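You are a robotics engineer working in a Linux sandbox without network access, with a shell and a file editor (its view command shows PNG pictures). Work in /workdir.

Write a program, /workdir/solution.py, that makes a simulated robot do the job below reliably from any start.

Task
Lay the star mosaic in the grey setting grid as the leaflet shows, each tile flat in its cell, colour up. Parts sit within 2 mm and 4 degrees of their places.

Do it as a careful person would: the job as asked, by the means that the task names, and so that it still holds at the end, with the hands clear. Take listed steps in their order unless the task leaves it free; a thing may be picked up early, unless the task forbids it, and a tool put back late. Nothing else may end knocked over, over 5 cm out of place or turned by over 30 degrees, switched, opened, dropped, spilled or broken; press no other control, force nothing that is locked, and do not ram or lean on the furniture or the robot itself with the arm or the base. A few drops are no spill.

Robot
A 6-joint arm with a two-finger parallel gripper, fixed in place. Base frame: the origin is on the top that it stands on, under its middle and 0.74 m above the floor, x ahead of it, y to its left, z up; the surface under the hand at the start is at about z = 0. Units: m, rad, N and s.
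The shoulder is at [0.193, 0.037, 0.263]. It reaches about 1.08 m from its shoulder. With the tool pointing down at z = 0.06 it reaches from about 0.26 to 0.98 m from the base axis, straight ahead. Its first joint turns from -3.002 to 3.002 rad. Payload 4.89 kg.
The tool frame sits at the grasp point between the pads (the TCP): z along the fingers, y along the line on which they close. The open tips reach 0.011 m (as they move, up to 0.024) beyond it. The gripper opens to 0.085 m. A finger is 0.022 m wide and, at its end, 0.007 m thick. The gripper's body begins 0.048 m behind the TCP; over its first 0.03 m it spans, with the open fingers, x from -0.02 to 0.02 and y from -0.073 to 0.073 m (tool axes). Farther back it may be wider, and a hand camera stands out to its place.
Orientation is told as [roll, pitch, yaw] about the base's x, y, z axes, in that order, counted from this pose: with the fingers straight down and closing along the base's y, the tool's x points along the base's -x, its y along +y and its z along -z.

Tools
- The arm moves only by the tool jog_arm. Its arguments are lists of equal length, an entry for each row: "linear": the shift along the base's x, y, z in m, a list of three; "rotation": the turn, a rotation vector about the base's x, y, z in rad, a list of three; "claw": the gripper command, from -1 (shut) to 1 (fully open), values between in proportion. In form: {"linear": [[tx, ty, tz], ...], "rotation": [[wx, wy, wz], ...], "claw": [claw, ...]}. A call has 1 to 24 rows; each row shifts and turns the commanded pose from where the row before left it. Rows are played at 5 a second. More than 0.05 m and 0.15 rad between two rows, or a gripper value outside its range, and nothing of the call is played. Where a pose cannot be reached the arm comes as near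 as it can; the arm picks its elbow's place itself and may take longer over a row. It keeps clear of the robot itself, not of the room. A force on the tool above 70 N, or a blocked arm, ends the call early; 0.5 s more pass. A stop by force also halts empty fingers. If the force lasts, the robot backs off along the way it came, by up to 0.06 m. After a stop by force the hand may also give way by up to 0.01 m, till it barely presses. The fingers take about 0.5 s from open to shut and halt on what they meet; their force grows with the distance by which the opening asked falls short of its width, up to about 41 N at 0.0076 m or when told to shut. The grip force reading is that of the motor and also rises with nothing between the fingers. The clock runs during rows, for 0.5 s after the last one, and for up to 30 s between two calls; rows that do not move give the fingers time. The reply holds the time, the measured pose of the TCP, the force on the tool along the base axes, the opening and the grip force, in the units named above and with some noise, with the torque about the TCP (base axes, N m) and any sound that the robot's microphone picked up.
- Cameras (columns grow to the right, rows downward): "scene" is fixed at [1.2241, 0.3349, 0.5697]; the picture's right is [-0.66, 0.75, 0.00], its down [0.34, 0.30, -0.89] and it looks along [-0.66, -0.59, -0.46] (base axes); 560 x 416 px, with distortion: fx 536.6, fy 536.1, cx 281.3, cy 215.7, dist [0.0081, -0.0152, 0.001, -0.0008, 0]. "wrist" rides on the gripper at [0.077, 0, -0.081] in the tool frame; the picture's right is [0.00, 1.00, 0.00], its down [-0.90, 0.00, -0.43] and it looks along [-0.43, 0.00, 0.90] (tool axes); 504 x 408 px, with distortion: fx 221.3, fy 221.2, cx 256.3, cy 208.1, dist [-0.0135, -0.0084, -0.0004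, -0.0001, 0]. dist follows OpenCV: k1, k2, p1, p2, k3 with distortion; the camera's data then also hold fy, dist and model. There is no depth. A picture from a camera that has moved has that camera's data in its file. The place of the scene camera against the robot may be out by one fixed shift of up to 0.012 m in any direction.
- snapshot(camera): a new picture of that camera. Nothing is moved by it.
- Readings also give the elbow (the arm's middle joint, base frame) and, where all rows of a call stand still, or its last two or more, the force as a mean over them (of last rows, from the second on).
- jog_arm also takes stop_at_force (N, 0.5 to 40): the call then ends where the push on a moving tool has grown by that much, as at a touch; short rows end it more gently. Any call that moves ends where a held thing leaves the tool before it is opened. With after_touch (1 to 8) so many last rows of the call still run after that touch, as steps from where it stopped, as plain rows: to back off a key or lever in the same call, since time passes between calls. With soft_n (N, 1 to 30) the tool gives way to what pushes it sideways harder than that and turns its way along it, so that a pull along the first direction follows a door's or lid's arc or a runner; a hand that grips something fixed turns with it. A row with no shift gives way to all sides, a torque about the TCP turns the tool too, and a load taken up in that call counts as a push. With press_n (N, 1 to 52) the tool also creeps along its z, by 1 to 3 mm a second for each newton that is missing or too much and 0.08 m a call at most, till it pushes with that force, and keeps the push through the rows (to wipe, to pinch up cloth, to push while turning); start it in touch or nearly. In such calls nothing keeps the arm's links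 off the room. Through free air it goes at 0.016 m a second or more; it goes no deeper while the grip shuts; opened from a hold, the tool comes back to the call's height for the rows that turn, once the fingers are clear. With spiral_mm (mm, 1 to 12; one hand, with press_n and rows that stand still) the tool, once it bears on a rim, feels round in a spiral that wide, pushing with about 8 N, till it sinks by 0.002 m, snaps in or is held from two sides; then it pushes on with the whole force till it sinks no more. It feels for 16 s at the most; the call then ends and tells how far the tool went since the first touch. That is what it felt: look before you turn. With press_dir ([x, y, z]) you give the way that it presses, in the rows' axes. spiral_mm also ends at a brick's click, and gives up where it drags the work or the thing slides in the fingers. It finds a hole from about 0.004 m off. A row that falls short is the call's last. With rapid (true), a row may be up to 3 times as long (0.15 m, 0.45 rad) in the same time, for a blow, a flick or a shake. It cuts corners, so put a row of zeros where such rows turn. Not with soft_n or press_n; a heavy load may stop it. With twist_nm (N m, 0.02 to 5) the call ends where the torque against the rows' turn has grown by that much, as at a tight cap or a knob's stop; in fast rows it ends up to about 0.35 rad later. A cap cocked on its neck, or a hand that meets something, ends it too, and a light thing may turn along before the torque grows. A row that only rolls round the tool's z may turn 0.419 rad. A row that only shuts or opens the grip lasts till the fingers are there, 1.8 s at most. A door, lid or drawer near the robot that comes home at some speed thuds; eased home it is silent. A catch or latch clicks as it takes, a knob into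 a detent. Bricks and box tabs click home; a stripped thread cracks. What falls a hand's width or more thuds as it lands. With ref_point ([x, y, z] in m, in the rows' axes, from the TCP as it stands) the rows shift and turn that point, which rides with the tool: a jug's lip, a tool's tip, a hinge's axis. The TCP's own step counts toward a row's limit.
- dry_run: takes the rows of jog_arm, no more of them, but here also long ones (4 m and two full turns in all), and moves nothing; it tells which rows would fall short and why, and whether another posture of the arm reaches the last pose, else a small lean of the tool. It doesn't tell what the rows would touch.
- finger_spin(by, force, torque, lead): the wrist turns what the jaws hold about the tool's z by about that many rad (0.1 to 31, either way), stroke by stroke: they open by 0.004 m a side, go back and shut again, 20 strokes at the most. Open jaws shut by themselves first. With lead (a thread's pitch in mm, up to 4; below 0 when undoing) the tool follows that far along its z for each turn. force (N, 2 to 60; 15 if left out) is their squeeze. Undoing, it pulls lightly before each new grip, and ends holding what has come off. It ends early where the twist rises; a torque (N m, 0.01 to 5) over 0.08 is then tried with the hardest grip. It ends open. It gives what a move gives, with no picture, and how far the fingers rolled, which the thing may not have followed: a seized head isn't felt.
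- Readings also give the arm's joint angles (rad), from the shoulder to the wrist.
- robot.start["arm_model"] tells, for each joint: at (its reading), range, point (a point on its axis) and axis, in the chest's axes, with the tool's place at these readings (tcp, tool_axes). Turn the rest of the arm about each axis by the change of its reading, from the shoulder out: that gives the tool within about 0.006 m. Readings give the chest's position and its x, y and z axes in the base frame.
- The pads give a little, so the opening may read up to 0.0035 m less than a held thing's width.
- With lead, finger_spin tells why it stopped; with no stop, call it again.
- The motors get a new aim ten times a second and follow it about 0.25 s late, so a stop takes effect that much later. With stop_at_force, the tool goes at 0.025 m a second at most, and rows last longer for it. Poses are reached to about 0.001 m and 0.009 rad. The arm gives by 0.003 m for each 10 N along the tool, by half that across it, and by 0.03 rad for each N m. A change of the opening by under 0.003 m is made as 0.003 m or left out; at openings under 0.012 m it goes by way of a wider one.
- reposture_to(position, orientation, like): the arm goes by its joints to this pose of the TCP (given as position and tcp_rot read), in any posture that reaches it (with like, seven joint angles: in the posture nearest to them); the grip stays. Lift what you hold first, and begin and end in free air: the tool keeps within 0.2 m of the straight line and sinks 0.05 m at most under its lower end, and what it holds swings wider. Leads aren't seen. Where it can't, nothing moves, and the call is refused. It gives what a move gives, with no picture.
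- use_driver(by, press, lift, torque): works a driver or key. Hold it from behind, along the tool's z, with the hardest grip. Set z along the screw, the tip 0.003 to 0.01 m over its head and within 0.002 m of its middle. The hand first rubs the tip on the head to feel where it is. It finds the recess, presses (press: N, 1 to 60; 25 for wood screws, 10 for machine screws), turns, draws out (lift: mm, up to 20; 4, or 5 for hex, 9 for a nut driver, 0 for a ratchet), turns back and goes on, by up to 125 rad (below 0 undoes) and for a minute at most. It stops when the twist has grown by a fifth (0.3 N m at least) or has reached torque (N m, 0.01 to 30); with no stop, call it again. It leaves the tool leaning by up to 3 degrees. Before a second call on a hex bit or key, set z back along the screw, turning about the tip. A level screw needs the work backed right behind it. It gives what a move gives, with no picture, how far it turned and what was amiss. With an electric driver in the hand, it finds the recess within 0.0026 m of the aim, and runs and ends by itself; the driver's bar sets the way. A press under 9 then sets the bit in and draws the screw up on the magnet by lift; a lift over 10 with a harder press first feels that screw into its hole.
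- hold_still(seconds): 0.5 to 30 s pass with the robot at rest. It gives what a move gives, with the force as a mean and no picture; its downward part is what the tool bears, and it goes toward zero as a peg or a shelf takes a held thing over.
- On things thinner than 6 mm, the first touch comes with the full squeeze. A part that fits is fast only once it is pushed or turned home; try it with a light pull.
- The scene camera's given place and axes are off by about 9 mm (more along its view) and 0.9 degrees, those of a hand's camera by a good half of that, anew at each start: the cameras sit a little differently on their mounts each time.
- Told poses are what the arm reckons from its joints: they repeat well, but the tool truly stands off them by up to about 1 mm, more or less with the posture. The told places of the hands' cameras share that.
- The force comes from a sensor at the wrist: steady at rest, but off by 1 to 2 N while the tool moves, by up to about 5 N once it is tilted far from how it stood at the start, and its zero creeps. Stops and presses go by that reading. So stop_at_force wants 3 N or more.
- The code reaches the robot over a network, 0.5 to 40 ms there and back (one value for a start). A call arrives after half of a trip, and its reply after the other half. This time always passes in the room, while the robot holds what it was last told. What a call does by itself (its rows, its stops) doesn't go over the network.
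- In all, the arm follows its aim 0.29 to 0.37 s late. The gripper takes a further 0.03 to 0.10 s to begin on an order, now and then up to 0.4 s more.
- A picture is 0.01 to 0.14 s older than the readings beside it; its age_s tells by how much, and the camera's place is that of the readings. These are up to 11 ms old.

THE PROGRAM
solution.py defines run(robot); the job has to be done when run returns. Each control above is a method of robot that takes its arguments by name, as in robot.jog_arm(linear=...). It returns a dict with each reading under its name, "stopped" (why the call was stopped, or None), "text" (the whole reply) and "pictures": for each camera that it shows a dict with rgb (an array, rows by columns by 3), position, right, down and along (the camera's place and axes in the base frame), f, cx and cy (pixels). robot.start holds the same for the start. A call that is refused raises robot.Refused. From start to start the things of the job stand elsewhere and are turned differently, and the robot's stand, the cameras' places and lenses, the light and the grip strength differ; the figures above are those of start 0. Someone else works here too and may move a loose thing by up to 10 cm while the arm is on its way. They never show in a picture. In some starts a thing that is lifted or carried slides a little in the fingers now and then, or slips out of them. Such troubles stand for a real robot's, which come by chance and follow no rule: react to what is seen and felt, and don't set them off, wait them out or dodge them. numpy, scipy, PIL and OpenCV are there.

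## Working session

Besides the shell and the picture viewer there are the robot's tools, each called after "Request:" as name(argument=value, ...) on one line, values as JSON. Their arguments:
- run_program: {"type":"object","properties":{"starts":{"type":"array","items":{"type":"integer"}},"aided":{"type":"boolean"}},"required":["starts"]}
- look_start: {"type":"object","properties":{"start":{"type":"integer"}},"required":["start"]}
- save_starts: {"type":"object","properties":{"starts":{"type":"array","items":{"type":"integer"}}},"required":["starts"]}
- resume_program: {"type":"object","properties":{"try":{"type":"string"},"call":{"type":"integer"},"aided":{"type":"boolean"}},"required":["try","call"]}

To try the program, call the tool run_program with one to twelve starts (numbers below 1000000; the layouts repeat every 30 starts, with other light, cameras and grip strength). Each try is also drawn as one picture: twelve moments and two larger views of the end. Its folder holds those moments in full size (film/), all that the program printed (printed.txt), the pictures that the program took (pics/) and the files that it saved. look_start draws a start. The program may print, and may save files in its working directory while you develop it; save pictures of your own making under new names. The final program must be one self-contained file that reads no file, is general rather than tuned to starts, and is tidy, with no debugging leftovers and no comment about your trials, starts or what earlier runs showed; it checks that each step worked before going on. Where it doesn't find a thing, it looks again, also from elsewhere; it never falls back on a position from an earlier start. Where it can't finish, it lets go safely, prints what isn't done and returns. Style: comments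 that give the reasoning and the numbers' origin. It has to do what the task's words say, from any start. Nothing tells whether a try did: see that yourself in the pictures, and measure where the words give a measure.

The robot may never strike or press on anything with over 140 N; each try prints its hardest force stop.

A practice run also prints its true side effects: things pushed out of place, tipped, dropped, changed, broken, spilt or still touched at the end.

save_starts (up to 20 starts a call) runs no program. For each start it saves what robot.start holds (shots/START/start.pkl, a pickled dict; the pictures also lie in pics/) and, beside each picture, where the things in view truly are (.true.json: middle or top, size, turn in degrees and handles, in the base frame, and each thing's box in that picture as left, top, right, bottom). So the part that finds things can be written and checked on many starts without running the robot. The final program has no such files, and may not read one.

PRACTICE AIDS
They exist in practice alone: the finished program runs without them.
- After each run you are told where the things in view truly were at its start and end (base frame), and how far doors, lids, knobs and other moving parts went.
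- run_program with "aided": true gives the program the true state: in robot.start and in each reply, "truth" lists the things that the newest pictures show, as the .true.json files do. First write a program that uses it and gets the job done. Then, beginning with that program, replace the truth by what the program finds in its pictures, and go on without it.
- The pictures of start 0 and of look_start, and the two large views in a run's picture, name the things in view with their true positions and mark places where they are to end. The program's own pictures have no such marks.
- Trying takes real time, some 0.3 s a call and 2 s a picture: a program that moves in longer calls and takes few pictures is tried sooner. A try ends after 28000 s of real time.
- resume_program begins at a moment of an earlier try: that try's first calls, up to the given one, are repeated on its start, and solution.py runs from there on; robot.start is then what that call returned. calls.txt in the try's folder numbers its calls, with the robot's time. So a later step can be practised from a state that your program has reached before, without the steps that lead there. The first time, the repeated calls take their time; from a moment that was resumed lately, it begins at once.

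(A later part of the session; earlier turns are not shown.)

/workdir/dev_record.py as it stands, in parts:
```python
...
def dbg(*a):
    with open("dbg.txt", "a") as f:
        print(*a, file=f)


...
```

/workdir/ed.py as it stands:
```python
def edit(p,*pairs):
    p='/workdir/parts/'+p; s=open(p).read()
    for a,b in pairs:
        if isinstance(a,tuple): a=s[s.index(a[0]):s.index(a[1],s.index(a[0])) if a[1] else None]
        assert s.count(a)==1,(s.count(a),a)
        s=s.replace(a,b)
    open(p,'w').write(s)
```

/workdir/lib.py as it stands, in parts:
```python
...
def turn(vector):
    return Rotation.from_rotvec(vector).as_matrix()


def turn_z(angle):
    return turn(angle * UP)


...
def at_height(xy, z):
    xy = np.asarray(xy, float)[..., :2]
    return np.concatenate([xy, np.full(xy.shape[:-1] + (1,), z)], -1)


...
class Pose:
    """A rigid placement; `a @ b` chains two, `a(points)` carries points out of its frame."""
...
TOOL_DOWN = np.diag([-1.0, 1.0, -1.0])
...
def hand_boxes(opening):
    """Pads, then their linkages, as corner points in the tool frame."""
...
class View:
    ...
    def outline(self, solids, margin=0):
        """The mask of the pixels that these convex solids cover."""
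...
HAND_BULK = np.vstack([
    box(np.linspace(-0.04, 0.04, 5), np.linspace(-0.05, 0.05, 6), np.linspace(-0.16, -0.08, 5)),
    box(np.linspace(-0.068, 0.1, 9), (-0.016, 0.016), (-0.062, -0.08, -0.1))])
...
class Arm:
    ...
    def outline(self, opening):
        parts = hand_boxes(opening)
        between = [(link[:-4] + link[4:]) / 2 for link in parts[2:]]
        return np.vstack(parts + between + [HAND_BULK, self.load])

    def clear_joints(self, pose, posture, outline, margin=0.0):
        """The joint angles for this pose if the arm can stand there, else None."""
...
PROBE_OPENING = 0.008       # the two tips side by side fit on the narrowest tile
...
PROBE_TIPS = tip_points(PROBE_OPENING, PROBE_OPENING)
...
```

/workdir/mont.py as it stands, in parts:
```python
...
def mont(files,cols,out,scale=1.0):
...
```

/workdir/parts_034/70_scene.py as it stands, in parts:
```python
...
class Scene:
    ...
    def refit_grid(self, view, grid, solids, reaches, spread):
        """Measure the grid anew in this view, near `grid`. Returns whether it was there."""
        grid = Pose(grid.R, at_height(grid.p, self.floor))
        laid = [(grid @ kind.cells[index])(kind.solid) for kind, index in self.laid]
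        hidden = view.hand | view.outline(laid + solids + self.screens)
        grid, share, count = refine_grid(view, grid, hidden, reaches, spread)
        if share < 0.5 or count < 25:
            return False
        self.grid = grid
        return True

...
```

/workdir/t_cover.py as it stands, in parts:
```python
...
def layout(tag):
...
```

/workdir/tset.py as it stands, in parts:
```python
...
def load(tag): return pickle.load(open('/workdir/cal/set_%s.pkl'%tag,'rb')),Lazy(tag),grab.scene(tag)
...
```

View /workdir/runs/034_start265/film.png

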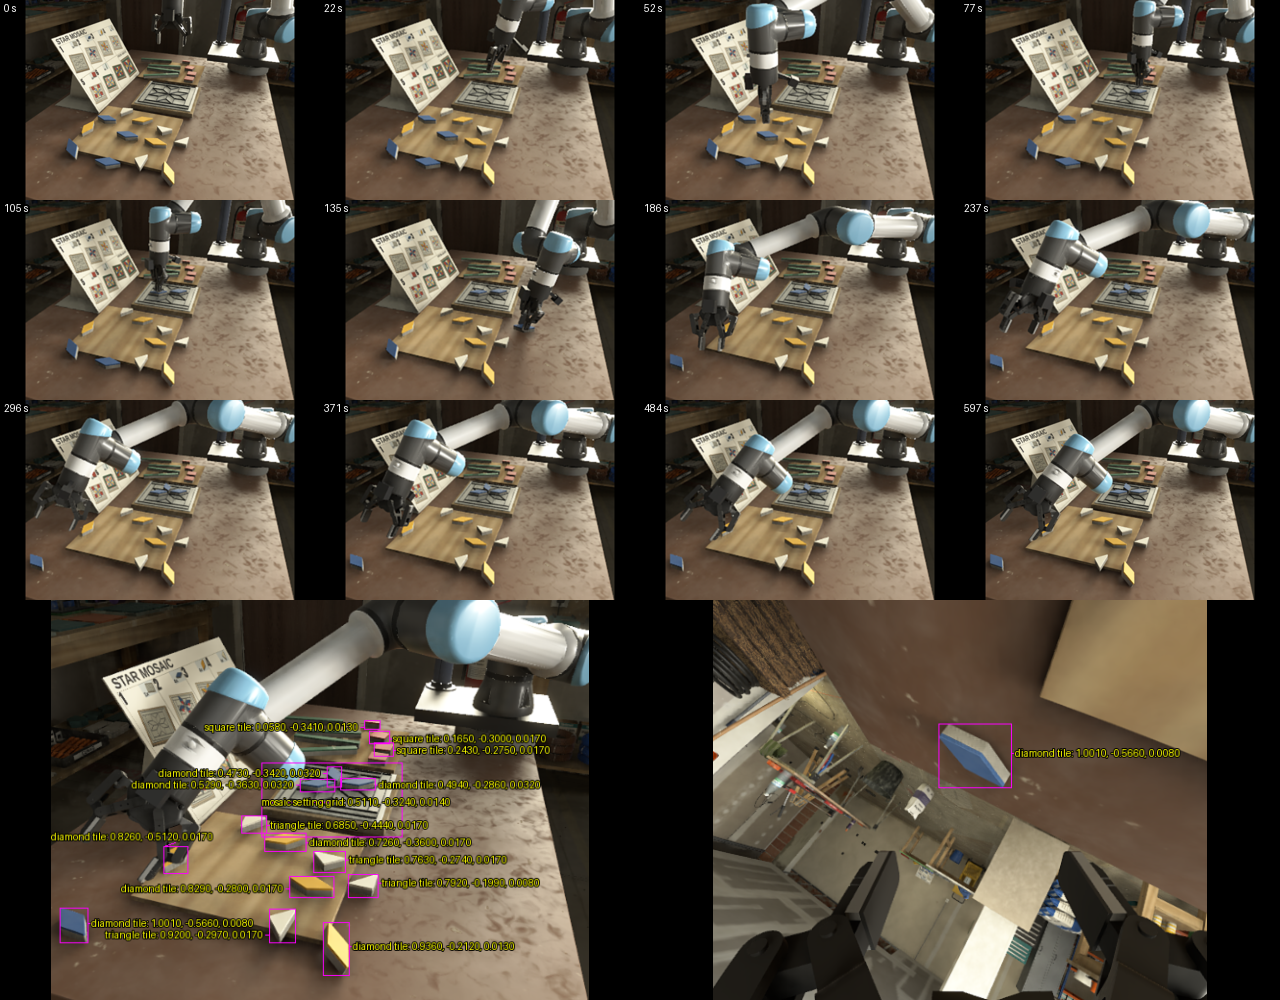

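```bash
cd /workdir; cat > /tmp/m.py <<'E'
import cv2,sys,json,numpy as np
from mont import mont
ims=[]
for c in (148,151,162,165,169,175):
    im=cv2.imread(f"runs/034_start265/pics/{c}_wrist.png"); cv2.putText(im,str(c),(5,25),0,.8,(0,255,255),2); ims.append(im)
    j=json.load(open(f"runs/034_start265/pics/{c}_wrist.json")); print(c,j['position'],j['along'])
mont(ims,3,"v/a.png",1.0)
E
PYTHONPATH=. python /tmp/m.py; cat parts/60_grasps.py
```

```text
# ---------------------------------------------------------------- grasps
# The pads first hold 2.5 mm behind the finger tips, so 4 mm is the least for a pinch. A
# deeper one lets a tile slide a little without being lost, but with the tips resting on its
# neighbours it is then let go as far over its seat.
PINCH, LEAST_PINCH = 0.010, 0.004
HAND_FLOOR = BOARD_THICK + 0.005    # all of the hand but its fingers stays above this
PROBE_OPENING = 0.008       # the two tips side by side fit on the narrowest tile


class Tile:
    """A loose tile as last seen; `trust`, from 0 to 1, tells how clearly."""

    def __init__(self, kind, pose, trust):
        self.kind, self.pose, self.trust = kind, pose, trust
        self.failures = 0

    def covers(self, point):
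        """Whether the point lies over the tile's face or within 5 mm of it."""
        local = self.pose.inverse()(point)
        beside = ((local - self.kind.rim) * self.kind.outward).sum(1).max()
        return beside < 0.005 and abs(local[2]) < 0.025

    @property
    def flat(self):
        return self.pose.R[2, 2] > np.cos(0.01)

    @property
    def solid(self):
        return self.pose(self.kind.solid)

    def tops(self):
        """Points of its upper surface: over its middle, then 0.6 of the way to its corners and
        to the middles of its sides."""
        middle, planes = self.solid.mean(0), fence(self.solid, 0)
        corners = self.kind.corners - TILE_THICK / 2 * UP
        outer = self.pose(np.vstack([corners, (corners + np.roll(corners, 1, 0)) / 2]))
        points, upper = np.vstack([middle, middle + 0.6 * (outer - middle)]), planes[:, 2] > 0.1
        over = (points @ planes[upper, :3].T + planes[upper, 3]) / planes[upper, 2]
        return points - np.outer(over.max(1), UP)


class Grasp:
    """The tool's pose on a tile, given in the tile's frame. `held` is the tile's pose in the
    tool's frame once the pads have pulled it flush. Only a grasp at no cost is upright and
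    can set the tile. It reaches `depth` past the tile's edge, and still holds if the tool
    stops short by `give`."""

    def __init__(self, tool, flush, width, depth=PINCH, cost=0.0):
        self.tool, self.held, self.width = tool, flush.inverse(), width
        self.cost, self.give, self.upright = cost, depth - LEAST_PINCH, bool(cost == 0)
        # 5.5 mm of play a side, and more where the pads come askew.
        askew = abs(tool.R[:, 2] @ flush.R[:, 1])
        self.opening = min(width + 0.011 + 0.02 * askew, MAX_OPENING)

    def has_room(self, tool, opening, clutter):
        """Whether the hand, so far open, gets to 2 mm more than the least pinch. The fingers
        thicken above their ends, for which 1.5 mm is allowed."""
        shallow = tool.shifted(min(0, 0.002 - self.give) * tool.R[:, 2])
        fingers = shallow(tip_points(self.width, opening + 0.003))
        rest = tool(np.vstack(hand_boxes(opening)[2:] + [HAND_BULK]))
        return clearance(np.vstack([fingers, rest]), clutter) > 0 and rest[:, 2].min() > HAND_FLOOR


def tool_at(axes, tips, width):
    """The tool's pose that has its finger tips' middle at the point `tips`."""
    return Pose(axes, tips - axes[:, 2] * tip_reach(width))


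def upright_grasps(kind):
    tools = [tool_at(grip.frame.R @ TOOL_DOWN, grip.frame.p - PINCH * UP, grip.width)
             for grip in kind.grips]
    return [Grasp(tool, tool, grip.width) for tool, grip in zip(tools, kind.grips)]


def tip_points(width, opening):
    """Points on the two finger tips, open and closed, in the tool frame."""
    return np.vstack([box((-PAD_HALF, 0, PAD_HALF),
                          np.outer((1, -1), (gap / 2, gap / 2 + PAD_THICK)).ravel(),
                          (tip_reach(gap),)) for gap in (width, opening)])


PROBE_TIPS = tip_points(PROBE_OPENING, PROBE_OPENING)
LEAN_STEP = np.radians(7.5)
PITCHES = LEAN_STEP * np.arange(-9, 10)
PITCHED = np.array([TOOL_DOWN @ turn([0, pitch, 0]) for pitch in PITCHES])
ROLLS = np.radians([45, -45, 50, -50, 54, -54])     # any more, and a finger meets the ground
HOPELESS = 10


def plain_costs(kind, ups):
    """What it costs to let a tile go whose frame has these directions up. Each kind falls face
    up from 44 degrees. A short tile may also be stood on end, to topple onto a side."""
    standing = (ups[:, 2] > -0.1) & (kind.radius < 0.05)
    return np.where(ups[:, 2] > 0.72, 2 - 2 * ups[:, 2],
                    np.where(standing, 2.5 - 1.5 * ups[:, 2], HOPELESS))


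def rolling_costs(kind, held, roll):
    """What it costs to lean a tile sideways past its balance, so that it rolls from one of its
    faces onto the next: from a side to face up, or from face down to a side."""
    before, after = ((turn([quarter * np.sign(roll), 0, 0]) @ PITCHED)[:, 2] @ held.R
                     for quarter in (0, np.pi / 2))
    steady = np.maximum(*((ups @ kind.normals.T).min(1) for ups in (before, after)))
    above, aside = (-(ups @ (kind.solid - kind.solid.mean(0)).T).min(1) for ups in (before, after))
    falls = abs(roll) > np.arctan2(aside, above) + np.radians(4)
    costs = np.where(after[:, 2] > 0.9, 0.4, np.where(before[:, 2] < -0.9, 2, HOPELESS))
    return np.where(falls & (steady < -0.999), costs + 0.01 * abs(roll), HOPELESS)


class Lowering:
    """The best way to lay down a tile that is held so: the tool's `axes`, whether the tile is
    then `rolled`, the `opening` that lets it go, and the `cost` of it all."""

    def __init__(self, kind, held, width):
        self.kind, self.held, boxes = kind, held, hand_boxes(width)
        pads, rest, ways = np.vstack(boxes[:2]), np.vstack(boxes[2:] + [HAND_BULK]), []
        for roll in (0, *ROLLS):
            axes = turn([roll, 0, 0]) @ PITCHED
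            foot = (axes[:, 2] @ held(kind.solid).T).min(1)
            # The hand has to clear a board, unless it rolls the tile, which it does in the open.
            clear = (((axes[:, 2] @ pads.T).min(1) > foot - (0.001 if roll else 0.004))
                     & ((axes[:, 2] @ rest.T).min(1) > foot + (0.003 if roll else 0.011)))
            costs = 2 * HOPELESS * ~clear + 0.001 * np.abs(PITCHES) + (
                rolling_costs(kind, held, roll) if roll
                else plain_costs(kind, axes[:, 2] @ held.R))
            best = costs.argmin()
            ways.append((costs[best] + 0.5 * abs(PITCHES[best]), axes[best], bool(roll)))
        self.cost, self.axes, self.rolled = min(ways, key=lambda way: way[0])
        toppling = self.axes[2] @ held.R[:, 2] < 0.72
        self.opening = width + 0.004 if self.rolled else MAX_OPENING if toppling else width + 0.014

    def release(self, tool):
        """The way of the opened hand from this pose, and the tile's pose after it. A tile that
        rolls leans on the lower finger, which is drawn out from under it."""
        pose = tool @ self.held
        if not self.rolled:
            return [tool], levelled(pose)
        ahead = -unit(at_height(tool.R[:, 1] * tool.R[2, 1], 0))
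        solid = pose(self.kind.solid)
        edge = solid[solid[:, 2].argmin()]
        fall = turn(angle_of(abs(tool.R[2, 1])) * np.cross(UP, ahead))
        # Each millimetre that the finger rises under the tile turns it back by 6 degrees.
        path = [tool.shifted(0.005 * ahead), tool.shifted(0.035 * ahead + 0.002 * UP)]
        return path, Pose(fall, edge - fall @ edge) @ pose


def deep_grasp(tile, grip, flush, roll, deepest):
    """The grasp with the pads turned by `roll` from the axes `flush`, as deep as the ground
    allows, up to `deepest`; or None if that is too little."""
    axes = flush @ turn([roll, 0, 0])
    world = tile.pose.R @ axes
    if world[2, 2] > -0.55:
        return None
    weights = np.exp(-grip.patch @ flush[:, 2] / 0.004)
    anchor = weights @ grip.patch / weights.sum()
    tips = anchor + grip.width / 2 * abs(np.sin(roll)) * axes[:, 2]
    points = tip_points(grip.width, grip.width + 0.011)

    def depth_to(level):
        lowest = (tile.pose @ tool_at(axes, tips, grip.width))(points)[:, 2].min()
        return (level - lowest) / world[2, 2]

    # A tile on the table may lie against a board, which then stops a finger. The lower
    # corner of a leaning pad gets deepest, so the hold is moved to 5.5 mm from that.
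    ground = tile.solid[:, 2].min()
    board = max(ground, BOARD_THICK)
    if depth_to(board) < 0.007 and abs(world[2, 0]) > 0.2:
        tips = tips + 0.0055 * np.sign(world[2, 0]) * axes[:, 0]
    depth = min(deepest, depth_to(ground + 0.002))
    if depth < 0.0045:
        return None
    cost = (1 + angle_of(-world[2, 2]) + 4 * abs(roll)
            + 150 * np.clip(0.007 - depth_to(board), 0, 0.01))
    tool = tool_at(axes, tips + depth * axes[:, 2], grip.width)
    return Grasp(tool, Pose(flush @ axes.T, anchor) @ tool.shifted(-anchor), grip.width, depth,
                 cost)


def fetching_grasps(tile):
    """Deep grasps with a leaning tool, for a tile that does not lie flat and face up, or
    lies where the upright tool cannot go."""
    kind, grasps = tile.kind, []
    for grip, steps in itertools.product(kind.grips + kind.spare, range(-24, 24)):
        flush = grip.frame.R @ turn([0, steps * LEAN_STEP, 0]) @ TOOL_DOWN
        if tile.pose.R[2] @ flush[:, 2] > -0.2:
            continue
        # For rolling, the lower finger has to end 11.5 mm short of the edge that stands.
        room = (kind.solid @ flush[:, 2]).max() - (grip.patch @ flush[:, 2]).min()
        for deepest in (0.009, np.clip(room - 0.0115, 0.0045, 0.009)):
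            own = list(filter(None, (deep_grasp(tile, grip, flush, roll, deepest)
                                     for roll in (0, -0.15, 0.15, -0.3, 0.3, -0.5, 0.5))))
            if own and (cost := Lowering(kind, own[0].held, grip.width).cost) < HOPELESS:
                for grasp in own:
                    grasp.cost += cost + (grip in kind.spare)
                grasps += own
                break
    return graspsTraceback (most recent call last):
  File "/tmp/m.py", line 1, in <module>
    import cv2,sys,json,numpy as np
ModuleNotFoundError: No module named 'cv2'
```

View /workdir/v/a.png

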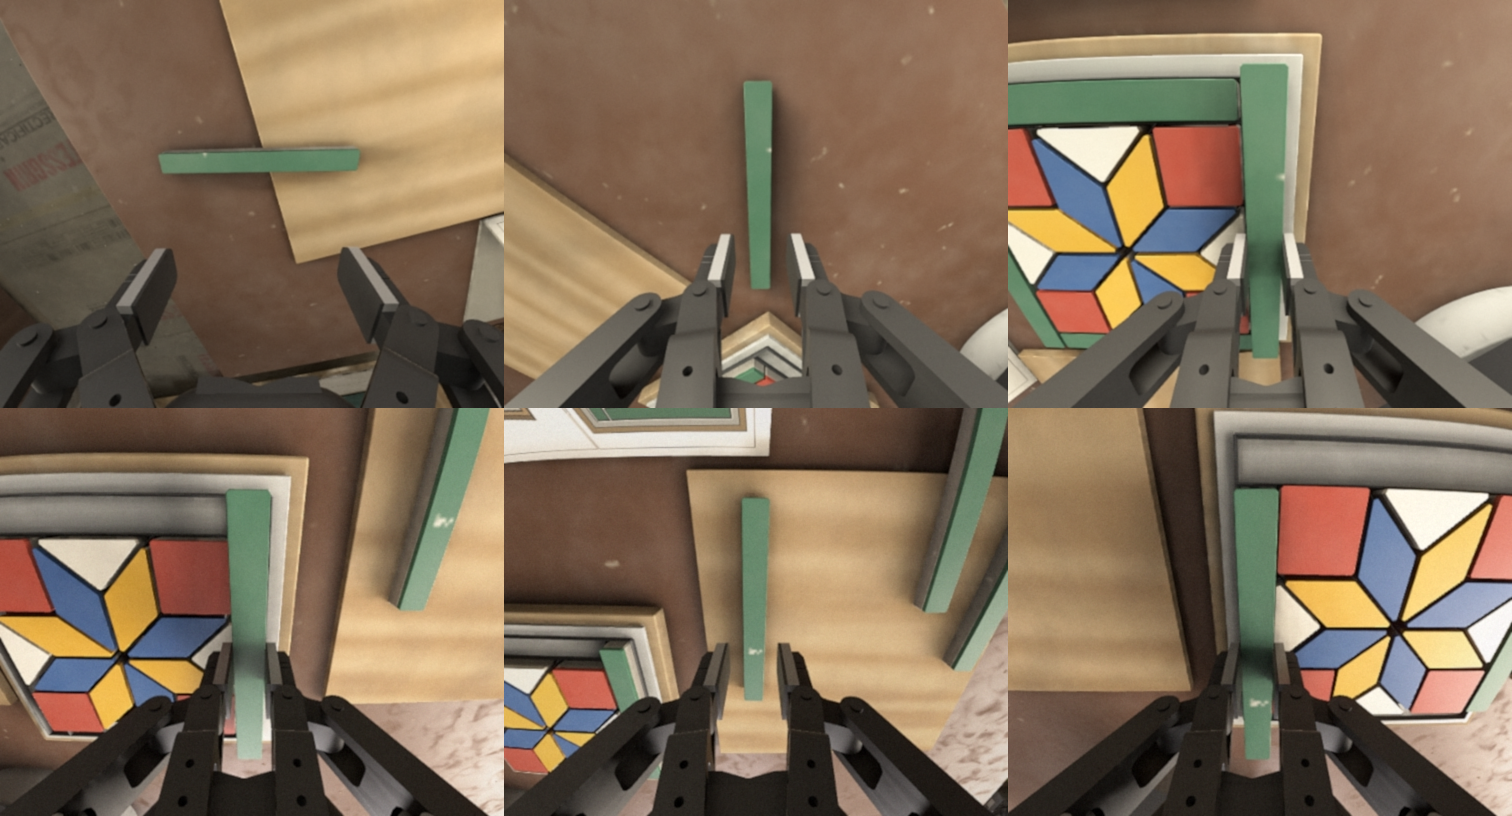

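```bash
cd /workdir; cp /tmp/m.py t_m.py; python t_m.py
```

```text
148 [0.9096, -0.4823, 0.2026] [0.1319, -0.0712, -0.9887]
151 [0.8507, -0.3993, 0.1687] [0.3273, -0.6603, -0.6759]
162 [0.7851, -0.5363, 0.1101] [0.8447, 0.2081, -0.493]
165 [0.8586, -0.5148, 0.2077] [0.4375, 0.2431, -0.8657]
169 [0.847, -0.4756, 0.1048] [0.8344, -0.479, -0.2725]
175 [0.8843, -0.5518, 0.1755] [0.6399, 0.1169, -0.7595]
```

View /workdir/v/a.png

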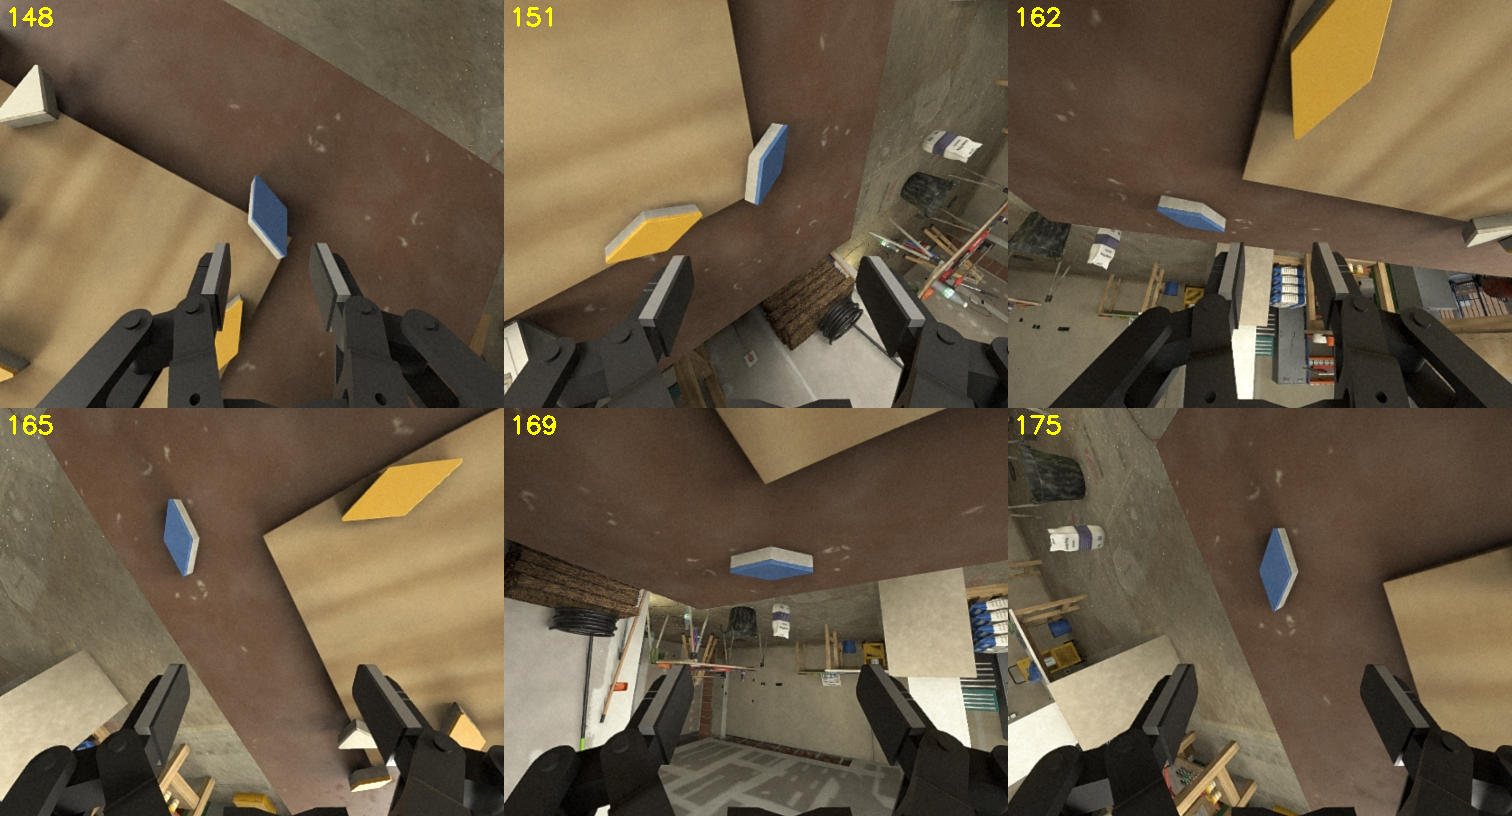

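```bash
cd /workdir; sh build.sh >/dev/null; sed -n 1,257p parts/10_geometry.py; cat t_cover.py
```

```text
"""Lay the star mosaic: 20 tiles into the setting grid, in the leaflet's order.

The tiles stand 3 mm apart, so no finger fits between two of them. Each tile is therefore
pinched by its sides, measured in the hand against the grid in one picture, lowered till the
finger tips meet its neighbours or it meets the floor, let go, and felt to lie flat. A tile
that lies badly, or has slipped from the fingers, is first slid, turned or laid down where it
can be taken so. All measuring is done with the wrist camera, whose mount is first calibrated
on the grid. Units: m, rad, N.
"""
import contextlib
import itertools

import cv2
import numpy as np
from scipy.optimize import least_squares
from scipy.spatial import ConvexHull, QhullError
from scipy.spatial.transform import Rotation

UP = np.array([0.0, 0.0, 1.0])


def turn(vector):
    return Rotation.from_rotvec(vector).as_matrix()


def turn_z(angle):
    return turn(angle * UP)


def turn_of(matrix):
    return Rotation.from_matrix(matrix).as_rotvec()


def unit(vector):
    return vector / np.maximum(np.linalg.norm(vector, axis=-1, keepdims=True), 1e-12)


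def angle_of(cosine):
    return np.arccos(np.clip(cosine, -1, 1))


def wrap(angle, period=2 * np.pi):
    return (angle + period / 2) % period - period / 2


def at_height(xy, z):
    xy = np.asarray(xy, float)[..., :2]
    return np.concatenate([xy, np.full(xy.shape[:-1] + (1,), z)], -1)


def box(xs, ys, zs):
    return np.array([[x, y, z] for x in xs for y in ys for z in zs], float)


def prism(corners, low, high):
    return np.vstack([at_height(corners, low), at_height(corners, high)])


class Pose:
    """A rigid placement; `a @ b` chains two, `a(points)` carries points out of its frame."""

    def __init__(self, R, p):
        self.R, self.p = R, np.array(p, float)

    def __matmul__(self, other):
        return Pose(self.R @ other.R, self(other.p))

    def __call__(self, points):
        return np.asarray(points) @ self.R.T + self.p

    def inverse(self):
        return Pose(self.R.T, -self.p @ self.R)

    def shifted(self, shift):
        return Pose(self.R, self.p + shift)

    def nudged(self, step):
        """Turned by step[:3] and shifted by step[3:6], both in its own axes."""
        return Pose(self.R @ turn(step[:3]), self(step[3:6]))

    @property
    def yaw(self):
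        return np.arctan2(self.R[1, 0], self.R[0, 0])

    @property
    def tilt(self):
        """The angle between its z axis and the vertical line."""
        return angle_of(abs(self.R[2, 2]))


def flat_pose(p, yaw):
    return Pose(turn_z(yaw), p)


def levelled(pose):
    """The nearest pose that lies flat."""
    axis = np.cross(pose.R[:, 2], UP)
    angle = np.arctan2(np.linalg.norm(axis), pose.R[2, 2])
    return Pose(turn(unit(axis) * angle) @ pose.R, pose.p)


# ---------------------------------------------------------------- the hand (maker's figures)
TOOL_DOWN = np.diag([-1.0, 1.0, -1.0])
MAX_OPENING = 0.085
PAD_HALF, PAD_THICK, PAD_LONG = 0.011, 0.007, 0.0375
CAMERA_LEAN = np.arcsin(0.43)
CAMERA_ON_TOOL = Pose(turn([0, -CAMERA_LEAN, 0]) @ turn_z(np.pi / 2), [0.077, 0, -0.0806])


def tool_pose(reading):
    return Pose(Rotation.from_euler("xyz", reading["tcp_rot"]).as_matrix() @ TOOL_DOWN,
                reading["position"])


def tip_reach(opening):
    """How far the finger tips stand beyond the TCP. They swing on 57 mm links, which gives
    the stated 11 mm when fully open and 24 mm at the most, near 12 mm of opening."""
    link = 0.05715
    return 0.0243 - link + np.sqrt(link ** 2 - (opening / 2 - 0.006) ** 2)


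def hand_boxes(opening):
    """Pads, then their linkages, as corner points in the tool frame."""
    tip, half = tip_reach(opening), opening / 2
    pads = [box((-PAD_HALF, PAD_HALF), (s * half, s * (half + PAD_THICK)), (tip - PAD_LONG, tip))
            for s in (1, -1)]
    links = [np.vstack([
        box((-0.014, 0.014), (s * (half + 0.003), s * (half + 0.015)), (tip - 0.022,)),
        box((-0.02, 0.02), (s * half, s * (half + 0.031)), (tip - 0.042,)),
        box((-0.02, 0.02), (s * 0.005, s * 0.073), (-0.075,))]) for s in (1, -1)]
    return pads + links


# ---------------------------------------------------------------- the grid and the tiles
# The grid's frame lies in the middle of its floor. The star is made of 45 degree rhombi of
# side 46 mm; that fixes every cell but the 21 mm wide border. The tiles are 3 mm smaller
# than their cells. Ribs, plate and wooden base were measured with the camera and by touch.
SIDE = 0.046
SLANT = SIDE / np.sqrt(2)
INNER = SIDE + SLANT
OUTER = INNER + 0.021
RIB_FOOT, RIB_TOP, RIB_HIGH = 0.0010, 0.0006, 0.004
PLATE_HALF, WOOD_HALF, WOOD_BELOW = 0.110, 0.120, 0.0049
FLOOR_Z = 0.0245
TILE_THICK, BOARD_THICK = 0.016, 0.009
GLAZE_DEEP = 0.0027         # the glaze runs this far down a tile's grey sides
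JOINT = 0.003
QUARTERS = [turn_z(k * np.pi / 2) for k in range(4)]

# One quarter of the ribs; the other three are the same, turned.
RIBS = np.array([
    [(0, 0), (SIDE, 0)], [(0, 0), (SLANT, SLANT)],
    [(SIDE, 0), (INNER, SLANT)], [(SIDE, 0), (INNER, -SLANT)],
    [(SLANT, SLANT), (INNER, SLANT)], [(SLANT, SLANT), (SLANT, INNER)],
    [(INNER, -INNER), (INNER, -SLANT)], [(INNER, -SLANT), (INNER, SLANT)],
    [(INNER, SLANT), (INNER, INNER)], [(INNER, INNER), (INNER, OUTER)],
    [(OUTER, -INNER), (OUTER, -SLANT)], [(OUTER, -SLANT), (OUTER, SLANT)],
    [(OUTER, SLANT), (OUTER, INNER)]])


def rim_of(corners, spacing, spare):
    """Points along a polygon's sides, `spare` short of the corners, and the way out at each."""
    rows = []
    for start, end in zip(corners, np.roll(corners, -1, 0)):
        length, along = np.linalg.norm(end - start), unit(end - start)
        count = int(np.clip(length / spacing, 4, 16))
        rows += [(start + way * along, np.cross(along, UP))
                 for way in np.linspace(spare, length - spare, count)]
    return [np.array(column) for column in zip(*rows)]


class Grip:
    """A way to hold a tile, in the tile's frame: a frame with y along the line on which the
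    pads close, the tile's width along that line, and the points midway between the pads at
    which both meet the tile."""

    def __init__(self, frame, width, patch):
        self.frame, self.width, self.patch = frame, width, patch


def side_grip(corners, degrees):
    """By two sides or corners. The frame lies in the tile's face."""
    axes = turn_z(np.radians(degrees))
    x, y, _ = (corners @ axes).T
    spans = [x[np.abs(y - end) < 1e-6] for end in (y.min(), y.max())]
    first, last = max(map(min, spans)), min(map(max, spans))
    top = axes @ [(first + last) / 2, (y.min() + y.max()) / 2, 0]
    play = np.clip((last - first) / 4, 0, 0.01)
    patch = top + box((-play, play), (0,), (0, -TILE_THICK)) @ axes.T
    return Grip(Pose(axes, top), np.ptp(y), patch)


def face_grip(corners, side):
    """By face and back, 6 mm or more from the corners and at most 20 mm from the middle."""
    middle = corners.mean(0) - TILE_THICK / 2 * UP
    patch = np.clip(0.6 * (corners - corners.mean(0)), -0.02, 0.02)
    return Grip(Pose(turn([side * np.pi / 2, 0, 0]), middle), TILE_THICK, middle + patch)


class Kind:
    """One sort of tile. Its frame lies in the middle of the coloured face, z out of it, y
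    across it. `tint` weighs red, green and blue so that greys give 0 and its colour about 1
    more than wood or table; under the likeness `least` a patch cannot be of this kind.
    `spare` grips only serve to fetch a tile, since they hold it less firmly."""

    def __init__(self, name, rgb, tint, least, cell, across, symmetry, grips, spare=()):
        self.name, self.rgb, self.least = name, np.array(rgb, float), least
        self.tint = None if tint is None else np.array(tint, np.float32)
        corners = at_height(cell, 0.0)
        normals = np.cross(unit(np.roll(corners, -1, 0) - corners), UP)
        before = np.roll(normals, 1, 0)
        corners -= JOINT / 2 * (normals + before) / (1 + (normals * before).sum(1))[:, None]
        axes = turn_z(np.radians(across - 90))
        corners = corners @ axes
        middle = (corners.max(0) + corners.min(0)) / 2
        self.corners = corners - middle
        self.solid = np.vstack([self.corners, self.corners - TILE_THICK * UP])
        self.normals = np.vstack([UP, -UP, normals @ axes])     # of face, back and sides
        self.radius = np.linalg.norm(self.corners, axis=1).max()
        self.rim, self.outward = rim_of(self.corners, 0.004, 0.004)
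        # Each cell is given as the pose of a tile seated in it.
        first = Pose(axes, axes @ middle + TILE_THICK * UP)
        self.cells = [Pose(quarter, np.zeros(3)) @ first for quarter in QUARTERS]
        self.alike = [flat_pose(np.zeros(3), 2 * np.pi * k / symmetry) for k in range(symmetry)]
        axis = unit(self.corners[0]) if len(grips) > 1 else np.array([0.0, 1.0, 0.0])
        self.turned_over = Pose(turn(np.pi * axis), -TILE_THICK * UP)
        self.grips, self.spare = ([side_grip(self.corners, degrees + flip)
                                   for flip in (0, 180) for degrees in group]
                                  for group in (grips, spare))
        self.spare += [face_grip(self.corners, side) for side in (1, -1)]

    def apart(self, pose, other):
        """How far a corner has to go at most between two poses of such a tile."""
        return min(np.linalg.norm((pose @ same)(self.corners) - other(self.corners), axis=1).max()
                   for same in self.alike)


# The leaflet's steps 2 to 6, each with its cell in the first quarter (corners anticlockwise).
# In its view from above, blue lies anticlockwise of each axis and yellow clockwise of it.
KINDS = [
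    Kind("blue diamond", rgb=(55, 80, 125), tint=(0, -7, 7), least=0.25,
         cell=[(0, 0), (SIDE, 0), (INNER, SLANT), (SLANT, SLANT)],
         across=90, symmetry=2, grips=(0, 45), spare=(22.5,)),
    Kind("yellow diamond", rgb=(195, 145, 45), tint=(0, 8, -8), least=1.0,
         cell=[(0, 0), (SLANT, SLANT), (SLANT, INNER), (0, SIDE)],
         across=135, symmetry=2, grips=(0, 45), spare=(22.5,)),
    Kind("white triangle", rgb=(200, 190, 165), tint=None, least=0.0,
         cell=[(SIDE, 0), (INNER, -SLANT), (INNER, SLANT)],
         across=0, symmetry=1, grips=(0,), spare=(45, 90, 135)),
    Kind("red square", rgb=(150, 55, 45), tint=(6, -8, 2), least=0.55,
         cell=[(SLANT, SLANT), (INNER, SLANT), (INNER, INNER), (SLANT, INNER)],
         across=0, symmetry=4, grips=(0, 90)),
    Kind("green bar", rgb=(60, 100, 70), tint=(-6, 9, -3), least=0.25,
         cell=[(INNER, -INNER), (OUTER, -INNER), (OUTER, OUTER), (INNER, OUTER)],
         across=0, symmetry=2, grips=(0,)),
]
WHITE, SQUARE, BAR = KINDS[2:]
"""t_cover.py n tags..: can every tile be planned for, where it lies and moved by up to 10 cm?"""
import sys,os,pickle,glob,types,time,replay,lib,numpy as np
from lib import *
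lib.dbg=lambda *a:None
def layout(tag):
    f='/workdir/cal/lay_%s.pkl'%tag
    if not os.path.exists(f):
        src=open(glob.glob('/workdir/runs/%s/solution.py'%tag)[0]).read()
        m=types.ModuleType('sol'); exec(compile(src,'sol','exec'),m.__dict__); m.dbg=lambda *a:None
        R=replay.Replay(tag); job=m.Job(R); job.prepare(R.start); s=job.scene
        start={k:v for k,v in R.start.items() if k!='pictures'}
        pickle.dump(dict(start=start,grid=(s.grid.R,s.grid.p),leaflet=(s.leaflet.R,s.leaflet.p),boards=getattr(s,'boards',[]),seated=job.seated,
            reading={k:v for k,v in job.arm.reading.items() if k!='pictures'},tiles=[(m.KINDS.index(t.kind),t.pose.R,t.pose.p,t.trust) for t in s.tiles]),open(f,'wb'))
    d=pickle.load(open(f,'rb')); job=Job(types.SimpleNamespace(start=d['start'])); s,arm=job.scene,job.arm
    s.grid=Pose(*d['grid']); s.set_leaflet(Pose(*d['leaflet']),.008); s.boards=d['boards']; job.seated=d['seated']; s.floor=s.grid.p[2]
    s.tiles=[Tile(KINDS[k],Pose(R,p),t) for k,R,p,t in d['tiles'] if t>.45]
    arm.in_reach=lambda *a:True
    def mv(path,opening=None,step=0): arm.aim=arm.pose=path[-1]; arm.joints=arm.kinematics.solve(arm.aim,arm.posture)[0]
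    def cp(p):
        arm.posture=p; b=np.clip(arm.joints[0],-1.2,1.2); mv([Pose(turn_z(b-p*np.pi/2)@TOOL_DOWN,at_height(arm.kinematics.shoulder,.2)+.4*turn_z(b)[:,0])]); return True
    def reset(): arm.note(d['reading']); arm.aim=arm.pose
    arm.move,arm.change_posture,job.reset=mv,cp,reset
    return job
class Done(Exception): pass
def rest(s,tile):
    on=any(clearance(tile.pose.p[None],[fence(prism(b,-1,1),0)])<0 for b in s.boards) or not s.boards
    tile.pose=Pose(tile.pose.R,at_height(tile.pose.p,.0247 if on else .0158))
def solve(job,tile):
    arm=job.arm; out=''
    for _ in range(6):
        job.reset(); g=job.stand_over(tile)
        if g: return out+('U' if g.upright else 'F')
        tr=arm.travel; got=[]
        def travel(target,posture,opening=None,then=()):
            ok=tr(target,posture,opening,then)
            if ok and len(then)==3: got.append(then[2].p-then[1].p); raise Done
            return ok
        arm.travel=travel
        try: job.drag(tile)
        except Trouble: out+='x'
        except Done: out+='d'; tile.pose=tile.pose.shifted(got[0]); rest(job.scene,tile)
        arm.travel=tr
        if out.endswith('xx'): break
    return out+'!'
def free(s,tile,others):
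    pts=np.vstack([tile.pose(tile.kind.rim),tile.pose.p]); pts=at_height(pts,.012)
    sol=[prism(o.solid,-1,1) for o in others]+[prism(s.base[0],-1,1),s.screens[0],s.screens[3]]
    return clearance(pts,[fence(x,.002) for x in sol])>0
if __name__=='__main__':
  for tag in sys.argv[2:]:
    try: job=layout(tag)
    except Exception as e: print(tag,'ERR',repr(e)[:80]); continue
    s=job.scene; rng=np.random.default_rng(1); all_=sorted(s.tiles,key=lambda t:(KINDS.index(t.kind),-t.trust)); line=''; bad=[]; n=0
    for k,t in enumerate(all_):
        others=all_[k+1:]; a=Tile(t.kind,t.pose,1); rest(s,a); s.tiles=others+[a]; r=solve(job,a); line+=r+' '
        if '!' in r: bad.append(('AT',t.kind.name[:5],np.round(t.pose.p[:2],3).tolist(),r))
        for _ in range(int(sys.argv[1])):
            b=Tile(t.kind,Pose(turn_z(rng.uniform(-.5,.5))@t.pose.R,t.pose.p+rng.uniform(.04,.1)*turn_z(rng.uniform(0,6.3))[:,0]),1)
            if not free(s,b,others): continue
            rest(s,b); p=b.pose.p; s.tiles=others+[b]; r=solve(job,b); n+=1
            if '!' in r: bad.append((t.kind.name[:5],np.round(p[:2],3).tolist(),r))
    print(tag,int(tag.split('start')[1])%30,line,'| moved',n,bad,flush=True)
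```

```bash
cd /workdir; ls cal | tr '\n' ' '; cat > t_far.py <<'E'
import t_cover, numpy as np
from lib import *
import glob
tag=[f.split('lay_')[1][:-4] for f in glob.glob('cal/lay_*.pkl') if int(f.split('start')[1][:-4])%30==25][0]
job=t_cover.layout(tag); arm=job.arm; K=arm.kinematics
print(tag,K.shoulder,K.upper,K.fore,K.aside,K.wrist,K.hand,K.low,K.high)
out=arm.outline(PROBE_OPENING)
arm.fences=arm.fences[:4]
for lean in (0.6,0.85,0.95,1.05,1.15,1.25,1.35):
  line=''
  for yaw in np.radians([0,45,90,135,180,225,270,315]):
    axes=turn([0,-lean,0])@turn_z(yaw)@TOOL_DOWN
    tips=PROBE_TIPS; w=np.exp(-tips@axes[2]/0.001)
    best=0; 
    for r in np.arange(0.9,1.25,0.004):
        top=at_height(K.shoulder,0.016)+[r,0,0]
        tool=Pose(axes,top-axes@(w@tips)/w.sum())
        if any(arm.clear_joints(tool,p,out) is not None for p in (1,-1)): best=r
    line+=' %.3f(%3.0f,%3.0f)'%(best,1000*tool(HAND_BULK)[:,2].min(),1000*tool(np.vstack(hand_boxes(PROBE_OPENING)[2:]))[:,2].min())
  print(lean,line)
E
OMP_NUM_THREADS=1 timeout 300 python t_far.py
```

```text
016_start30.pkl 017_start47.pkl 017_start51.pkl 017_start52.pkl 017_start56.pkl 018_start72.pkl 019_start107.pkl 019_start111.pkl 019_start112.pkl 019_start115.pkl 019_start116.pkl 019_start61.pkl 019_start69.pkl 019_start72.pkl 019_start74.pkl 019_start92.pkl 020_start107.pkl 020_start61.pkl 021_start107.pkl 021_start127.pkl 021_start130.pkl 021_start133.pkl 021_start135.pkl 021_start136.pkl 021_start139.pkl 021_start140.pkl 021_start143.pkl 021_start147.pkl 021_start149.pkl 023_start150.pkl 023_start155.pkl 023_start156.pkl 023_start158.pkl 023_start163.pkl 023_start164.pkl 023_start165.pkl 024_start196.pkl lay_020_start111.pkl lay_021_start143.pkl lay_021_start147.pkl lay_022_start140.pkl lay_023_start150.pkl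 lay_023_start153.pkl lay_023_start154.pkl lay_023_start155.pkl lay_023_start156.pkl lay_023_start158.pkl lay_023_start160.pkl lay_023_start161.pkl lay_023_start163.pkl lay_023_start164.pkl lay_023_start165.pkl lay_024_start181.pkl lay_024_start182.pkl lay_024_start187.pkl lay_024_start189.pkl lay_024_start192.pkl lay_024_start196.pkl lay_024_start197.pkl lay_024_start199.pkl lay_024_start202.pkl lay_024_start204.pkl lay_024_start206.pkl lay_024_start209.pkl set_020_start107.pkl set_021_start107.pkl set_021_start127.pkl set_021_start130.pkl set_021_start133.pkl set_021_start135.pkl set_021_start136.pkl set_021_start139.pkl set_021_start140.pkl set_021_start143.pkl set_021_start147.pkl set_021_start149.pkl st_020_start107_533.pkl st_020_start61_750.pkl st_021_start133_300.pkl st_024_start196_749.pkl Traceback (most recent call last):
  File "/workdir/t_far.py", line 4, in <module>
    tag=[f.split('lay_')[1][:-4] for f in glob.glob('cal/lay_*.pkl') if int(f.split('start')[1][:-4])%30==25][0]
        ~~~~~~~~~~~~~~~~~~~~~~~~~~~~~~~~~~~~~~~~~~~~~~~~~~~~~~~~~~~~~~~~~~~~~~~~~~~~~~~~~~~~~~~~~~~~~~~~~~~~~^^^
IndexError: list index out of range
```

```bash
cd /workdir; ls runs | grep -E '^0(29|3[0-9])' | tr '\n' ' '; sed -i 's/types.SimpleNamespace(start=d\[.start.\])/types.SimpleNamespace(start=d["start"],Refused=KeyError)/' t_cover.py; sed -i "s/^tag=.*/tag='024_start209'/" t_far.py; OMP_NUM_THREADS=1 timeout 300 python t_far.py
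```

```text
029_start210 029_start216 029_start220 029_start223 029_start225 029_start226 029_start228 029_start230 029_start233 029_start235 029_start237 029_start238 030_start11 030_start14 030_start19 030_start20 030_start21 030_start24 030_start26 030_start27 030_start3 030_start9 031_start14 031_start241 031_start242 031_start244 031_start245 031_start246 031_start247 031_start248 031_start249 031_start251 031_start252 031_start3 032_start3 033_start250 033_start253 033_start255 033_start256 033_start257 033_start259 033_start260 033_start264 033_start266 033_start267 033_start269 033_start3 034_start243 034_start254 034_start258 034_start261 034_start262 034_start263 034_start265 034_start268 034_start270 034_start272 034_start279 034_start282 024_start209 [ 6.020e-02 -1.000e-04  2.629e-01] 0.42498622420850163 0.3919814730561874 0.13393526 0.10000714 0.24196008 [-2.96706 -1.65806  0.03491 -1.15192 -2.96706 -3.05433] [2.96706 1.95477 2.86234 4.76475 2.96706 3.05433]
0.6  1.044( 37, 32) 1.040( 49, 30) 1.044( 80, 30) 1.040( 62, 30) 0.000( 55, 32) 1.040( 62, 30) 1.044( 80, 30) 1.040( 49, 30)
0.85  1.072(  6, 28) 1.068( 23, 25) 1.072( 55, 24) 1.068( 40, 25) 0.952( 30, 28) 1.068( 40, 25) 1.072( 55, 24) 1.068( 23, 25)
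0.95  0.000( -6, 26) 0.972( 12, 21) 0.976( 45, 21) 0.972( 30, 21) 0.976( 20, 26) 0.972( 30, 21) 0.976( 45, 21) 0.972( 12, 21)
1.05  0.000(-18, 24) 0.996(  1, 17) 1.000( 34, 12) 0.996( 21, 17) 1.000(  9, 24) 0.996( 21, 17) 1.000( 34, 12) 0.996(  1, 17)
1.15  0.000(-30, 22) 1.020( -9, 11) 1.020( 23, -0) 1.020( 11, 11) 1.020( -1, 22) 1.020( 11, 11) 1.020( 23, -0) 1.020( -9, 11)
1.25  0.000(-41, 20) 0.000(-20, -0) 0.000( 12,-12) 0.000(  2, -0) 0.000(-11, 20) 0.000(  2, -0) 0.000( 12,-12) 0.000(-20, -0)
1.35  0.000(-52, 16) 0.000(-30,-11) 0.000(  1,-23) 0.000( -8,-11) 0.000(-21, 16) 0.000( -8,-11) 0.000(  1,-23) 0.000(-30,-11)
```

```bash
cd /workdir; cat > solution.py <<'E'
def run(robot):
    s = robot.start
    print({k: s[k] for k in ("t", "position", "tcp_rot", "gripper_width", "grip_force", "wrist_force") if k in s})
    for cam in ("wrist", "scene"):
        r = robot.snapshot(camera=cam)
    print([(t.get("name"), t.get("middle")) for t in r.get("truth", [])][:20] if isinstance(r.get("truth"), list) else r.get("truth"))
E
sed -n 120,134p runs/034_start265/calls.txt
```

```text
120 169.1 s jog_arm
121 169.5 s dry_run
122 173.1 s jog_arm
123 173.1 s snapshot
124 173.3 s dry_run
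125 176.4 s jog_arm
126 176.4 s snapshot
127 176.7 s dry_run
128 181.6 s jog_arm
129 186.4 s jog_arm
130 187.6 s jog_arm
131 188.8 s jog_arm
132 188.8 s dry_run
133 190.9 s jog_arm
134 191.3 s dry_run
```

Request:
resume_program(try="034_start265", call=129)

```text
start 265: the program ran to its end; ended at 186 s after 2 calls; force stops 0; side effects: none; picture: runs/035_start265/film.png
truly, at the start (base frame, m): mosaic setting grid middle [0.511, -0.324, 0.014], turned -179.0 degrees; diamond tile middle [0.93, -0.501, 0.016], turned 132.0 degrees; diamond tile middle [0.758, -0.48, 0.017], turned 177.0 degrees; diamond tile middle [0.822, -0.375, 0.017], turned -179.0 degrees; diamond tile middle [0.944, -0.381, 0.008], turned -173.0 degrees; diamond tile middle [0.829, -0.28, 0.017], turned 175.0 degrees; diamond tile middle [0.726, -0.36, 0.017], turned -153.0 degrees; diamond tile middle [0.826, -0.512, 0.017], turned 90.0 degrees; diamond tile middle [0.936, -0.212, 0.013], turned 129.0 degrees; triangle tile middle [0.685, -0.444, 0.017], turned 56.0 degrees; triangle tile middle [0.763, -0.274, 0.017], turned 177.0 degrees; triangle tile middle [0.792, -0.199, 0.008], turned -136.0 degrees; triangle tile middle [0.92, -0.297, 0.017], turned 86.0 degrees; square tile middle [0.165, -0.3, 0.017], turned -98.0 degrees; square tile middle [0.058, -0.341, 0.013], turned 98.0 degrees; square tile middle [0.243, -0.275, 0.017], turned -179.0 degrees
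truly, at the end (base frame, m): mosaic setting grid middle [0.511, -0.324, 0.014], turned -179.0 degrees; diamond tile middle [1.001, -0.566, 0.008], turned 154.0 degrees; diamond tile middle [0.529, -0.363, 0.032], turned -156.0 degrees; diamond tile middle [0.494, -0.286, 0.032], turned -156.0 degrees; diamond tile middle [0.473, -0.342, 0.032], turned 114.0 degrees; diamond tile middle [0.829, -0.28, 0.017], turned 175.0 degrees; diamond tile middle [0.726, -0.36, 0.017], turned -153.0 degrees; diamond tile middle [0.826, -0.512, 0.017], turned 90.0 degrees; diamond tile middle [0.936, -0.212, 0.013], turned 129.0 degrees; triangle tile middle [0.685, -0.444, 0.017], turned 56.0 degrees; triangle tile middle [0.763, -0.274, 0.017], turned 177.0 degrees; triangle tile middle [0.792, -0.199, 0.008], turned -136.0 degrees; triangle tile middle [0.92, -0.297, 0.017], turned 86.0 degrees; square tile middle [0.165, -0.3, 0.017], turned -98.0 degrees; square tile middle [0.058, -0.341, 0.013], turned 98.0 degrees; square tile middle [0.243, -0.275, 0.017], turned -179.0 degrees
{'t': 186.4, 'position': [0.9272, -0.5014, 0.035], 'tcp_rot': [-0.031, -0.611, 0.279], 'gripper_width': 0.0446, 'grip_force': 0.0, 'wrist_force': [-1.4, -0.2, 0.7]}
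None
```

Request:
resume_program(try="034_start265", call=128)

```text
start 265: the program ran to its end; ended at 182 s after 2 calls; force stops 0; side effects: none; picture: runs/036_start265/film.png
truly, at the start (base frame, m): mosaic setting grid middle [0.511, -0.324, 0.014], turned -179.0 degrees; diamond tile middle [0.93, -0.501, 0.016], turned 132.0 degrees; diamond tile middle [0.758, -0.48, 0.017], turned 177.0 degrees; diamond tile middle [0.822, -0.375, 0.017], turned -179.0 degrees; diamond tile middle [0.944, -0.381, 0.008], turned -173.0 degrees; diamond tile middle [0.829, -0.28, 0.017], turned 175.0 degrees; diamond tile middle [0.726, -0.36, 0.017], turned -153.0 degrees; diamond tile middle [0.826, -0.512, 0.017], turned 90.0 degrees; diamond tile middle [0.936, -0.212, 0.013], turned 129.0 degrees; triangle tile middle [0.685, -0.444, 0.017], turned 56.0 degrees; triangle tile middle [0.763, -0.274, 0.017], turned 177.0 degrees; triangle tile middle [0.792, -0.199, 0.008], turned -136.0 degrees; triangle tile middle [0.92, -0.297, 0.017], turned 86.0 degrees; square tile middle [0.165, -0.3, 0.017], turned -98.0 degrees; square tile middle [0.058, -0.341, 0.013], turned 98.0 degrees; square tile middle [0.243, -0.275, 0.017], turned -179.0 degrees
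truly, at the end (base frame, m): mosaic setting grid middle [0.511, -0.324, 0.014], turned -179.0 degrees; diamond tile middle [1.001, -0.566, 0.008], turned 154.0 degrees; diamond tile middle [0.529, -0.363, 0.032], turned -156.0 degrees; diamond tile middle [0.494, -0.286, 0.032], turned -156.0 degrees; diamond tile middle [0.473, -0.342, 0.032], turned 114.0 degrees; diamond tile middle [0.829, -0.28, 0.017], turned 175.0 degrees; diamond tile middle [0.726, -0.36, 0.017], turned -153.0 degrees; diamond tile middle [0.826, -0.512, 0.017], turned 90.0 degrees; diamond tile middle [0.936, -0.212, 0.013], turned 129.0 degrees; triangle tile middle [0.685, -0.444, 0.017], turned 56.0 degrees; triangle tile middle [0.763, -0.274, 0.017], turned 177.0 degrees; triangle tile middle [0.792, -0.199, 0.008], turned -136.0 degrees; triangle tile middle [0.92, -0.297, 0.017], turned 86.0 degrees; square tile middle [0.165, -0.3, 0.017], turned -98.0 degrees; square tile middle [0.058, -0.341, 0.013], turned 98.0 degrees; square tile middle [0.243, -0.275, 0.017], turned -179.0 degrees
{'t': 181.6, 'position': [0.891, -0.5097, 0.0876], 'tcp_rot': [-0.031, -0.611, 0.281], 'gripper_width': 0.0446, 'grip_force': 0.0, 'wrist_force': [-1.2, 0.0, 0.6]}
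None
```

```bash
cd /workdir; for f in runs/0{24,29,31,33}_*/dbg.txt; do n=$(grep -c "GRID LOST" $f); [ $n -gt 0 ] && { echo "$f $n"; grep -B3 -A3 "GRID LOST" $f | cut -c1-150 | head -24; }; done 2>/dev/null | head -150
```

```text
(no output)
```

```bash
cd /workdir; cat > /tmp/e.py <<'E'
import sys; sys.path.insert(0,'/workdir')
from ed import edit
edit('70_scene.py',("""        if share < 0.5 or count < 25:
""","""        dbg("  refit %.2f" % share, count, np.round(1000 * (grid.p - self.grid.p), 1) if self.grid else "")  #DEV
        if share < 0.5 or count < 25:
"""))
E
python /tmp/e.py; sh build.sh; grep -c dbg solution.py
```

```text
34
```

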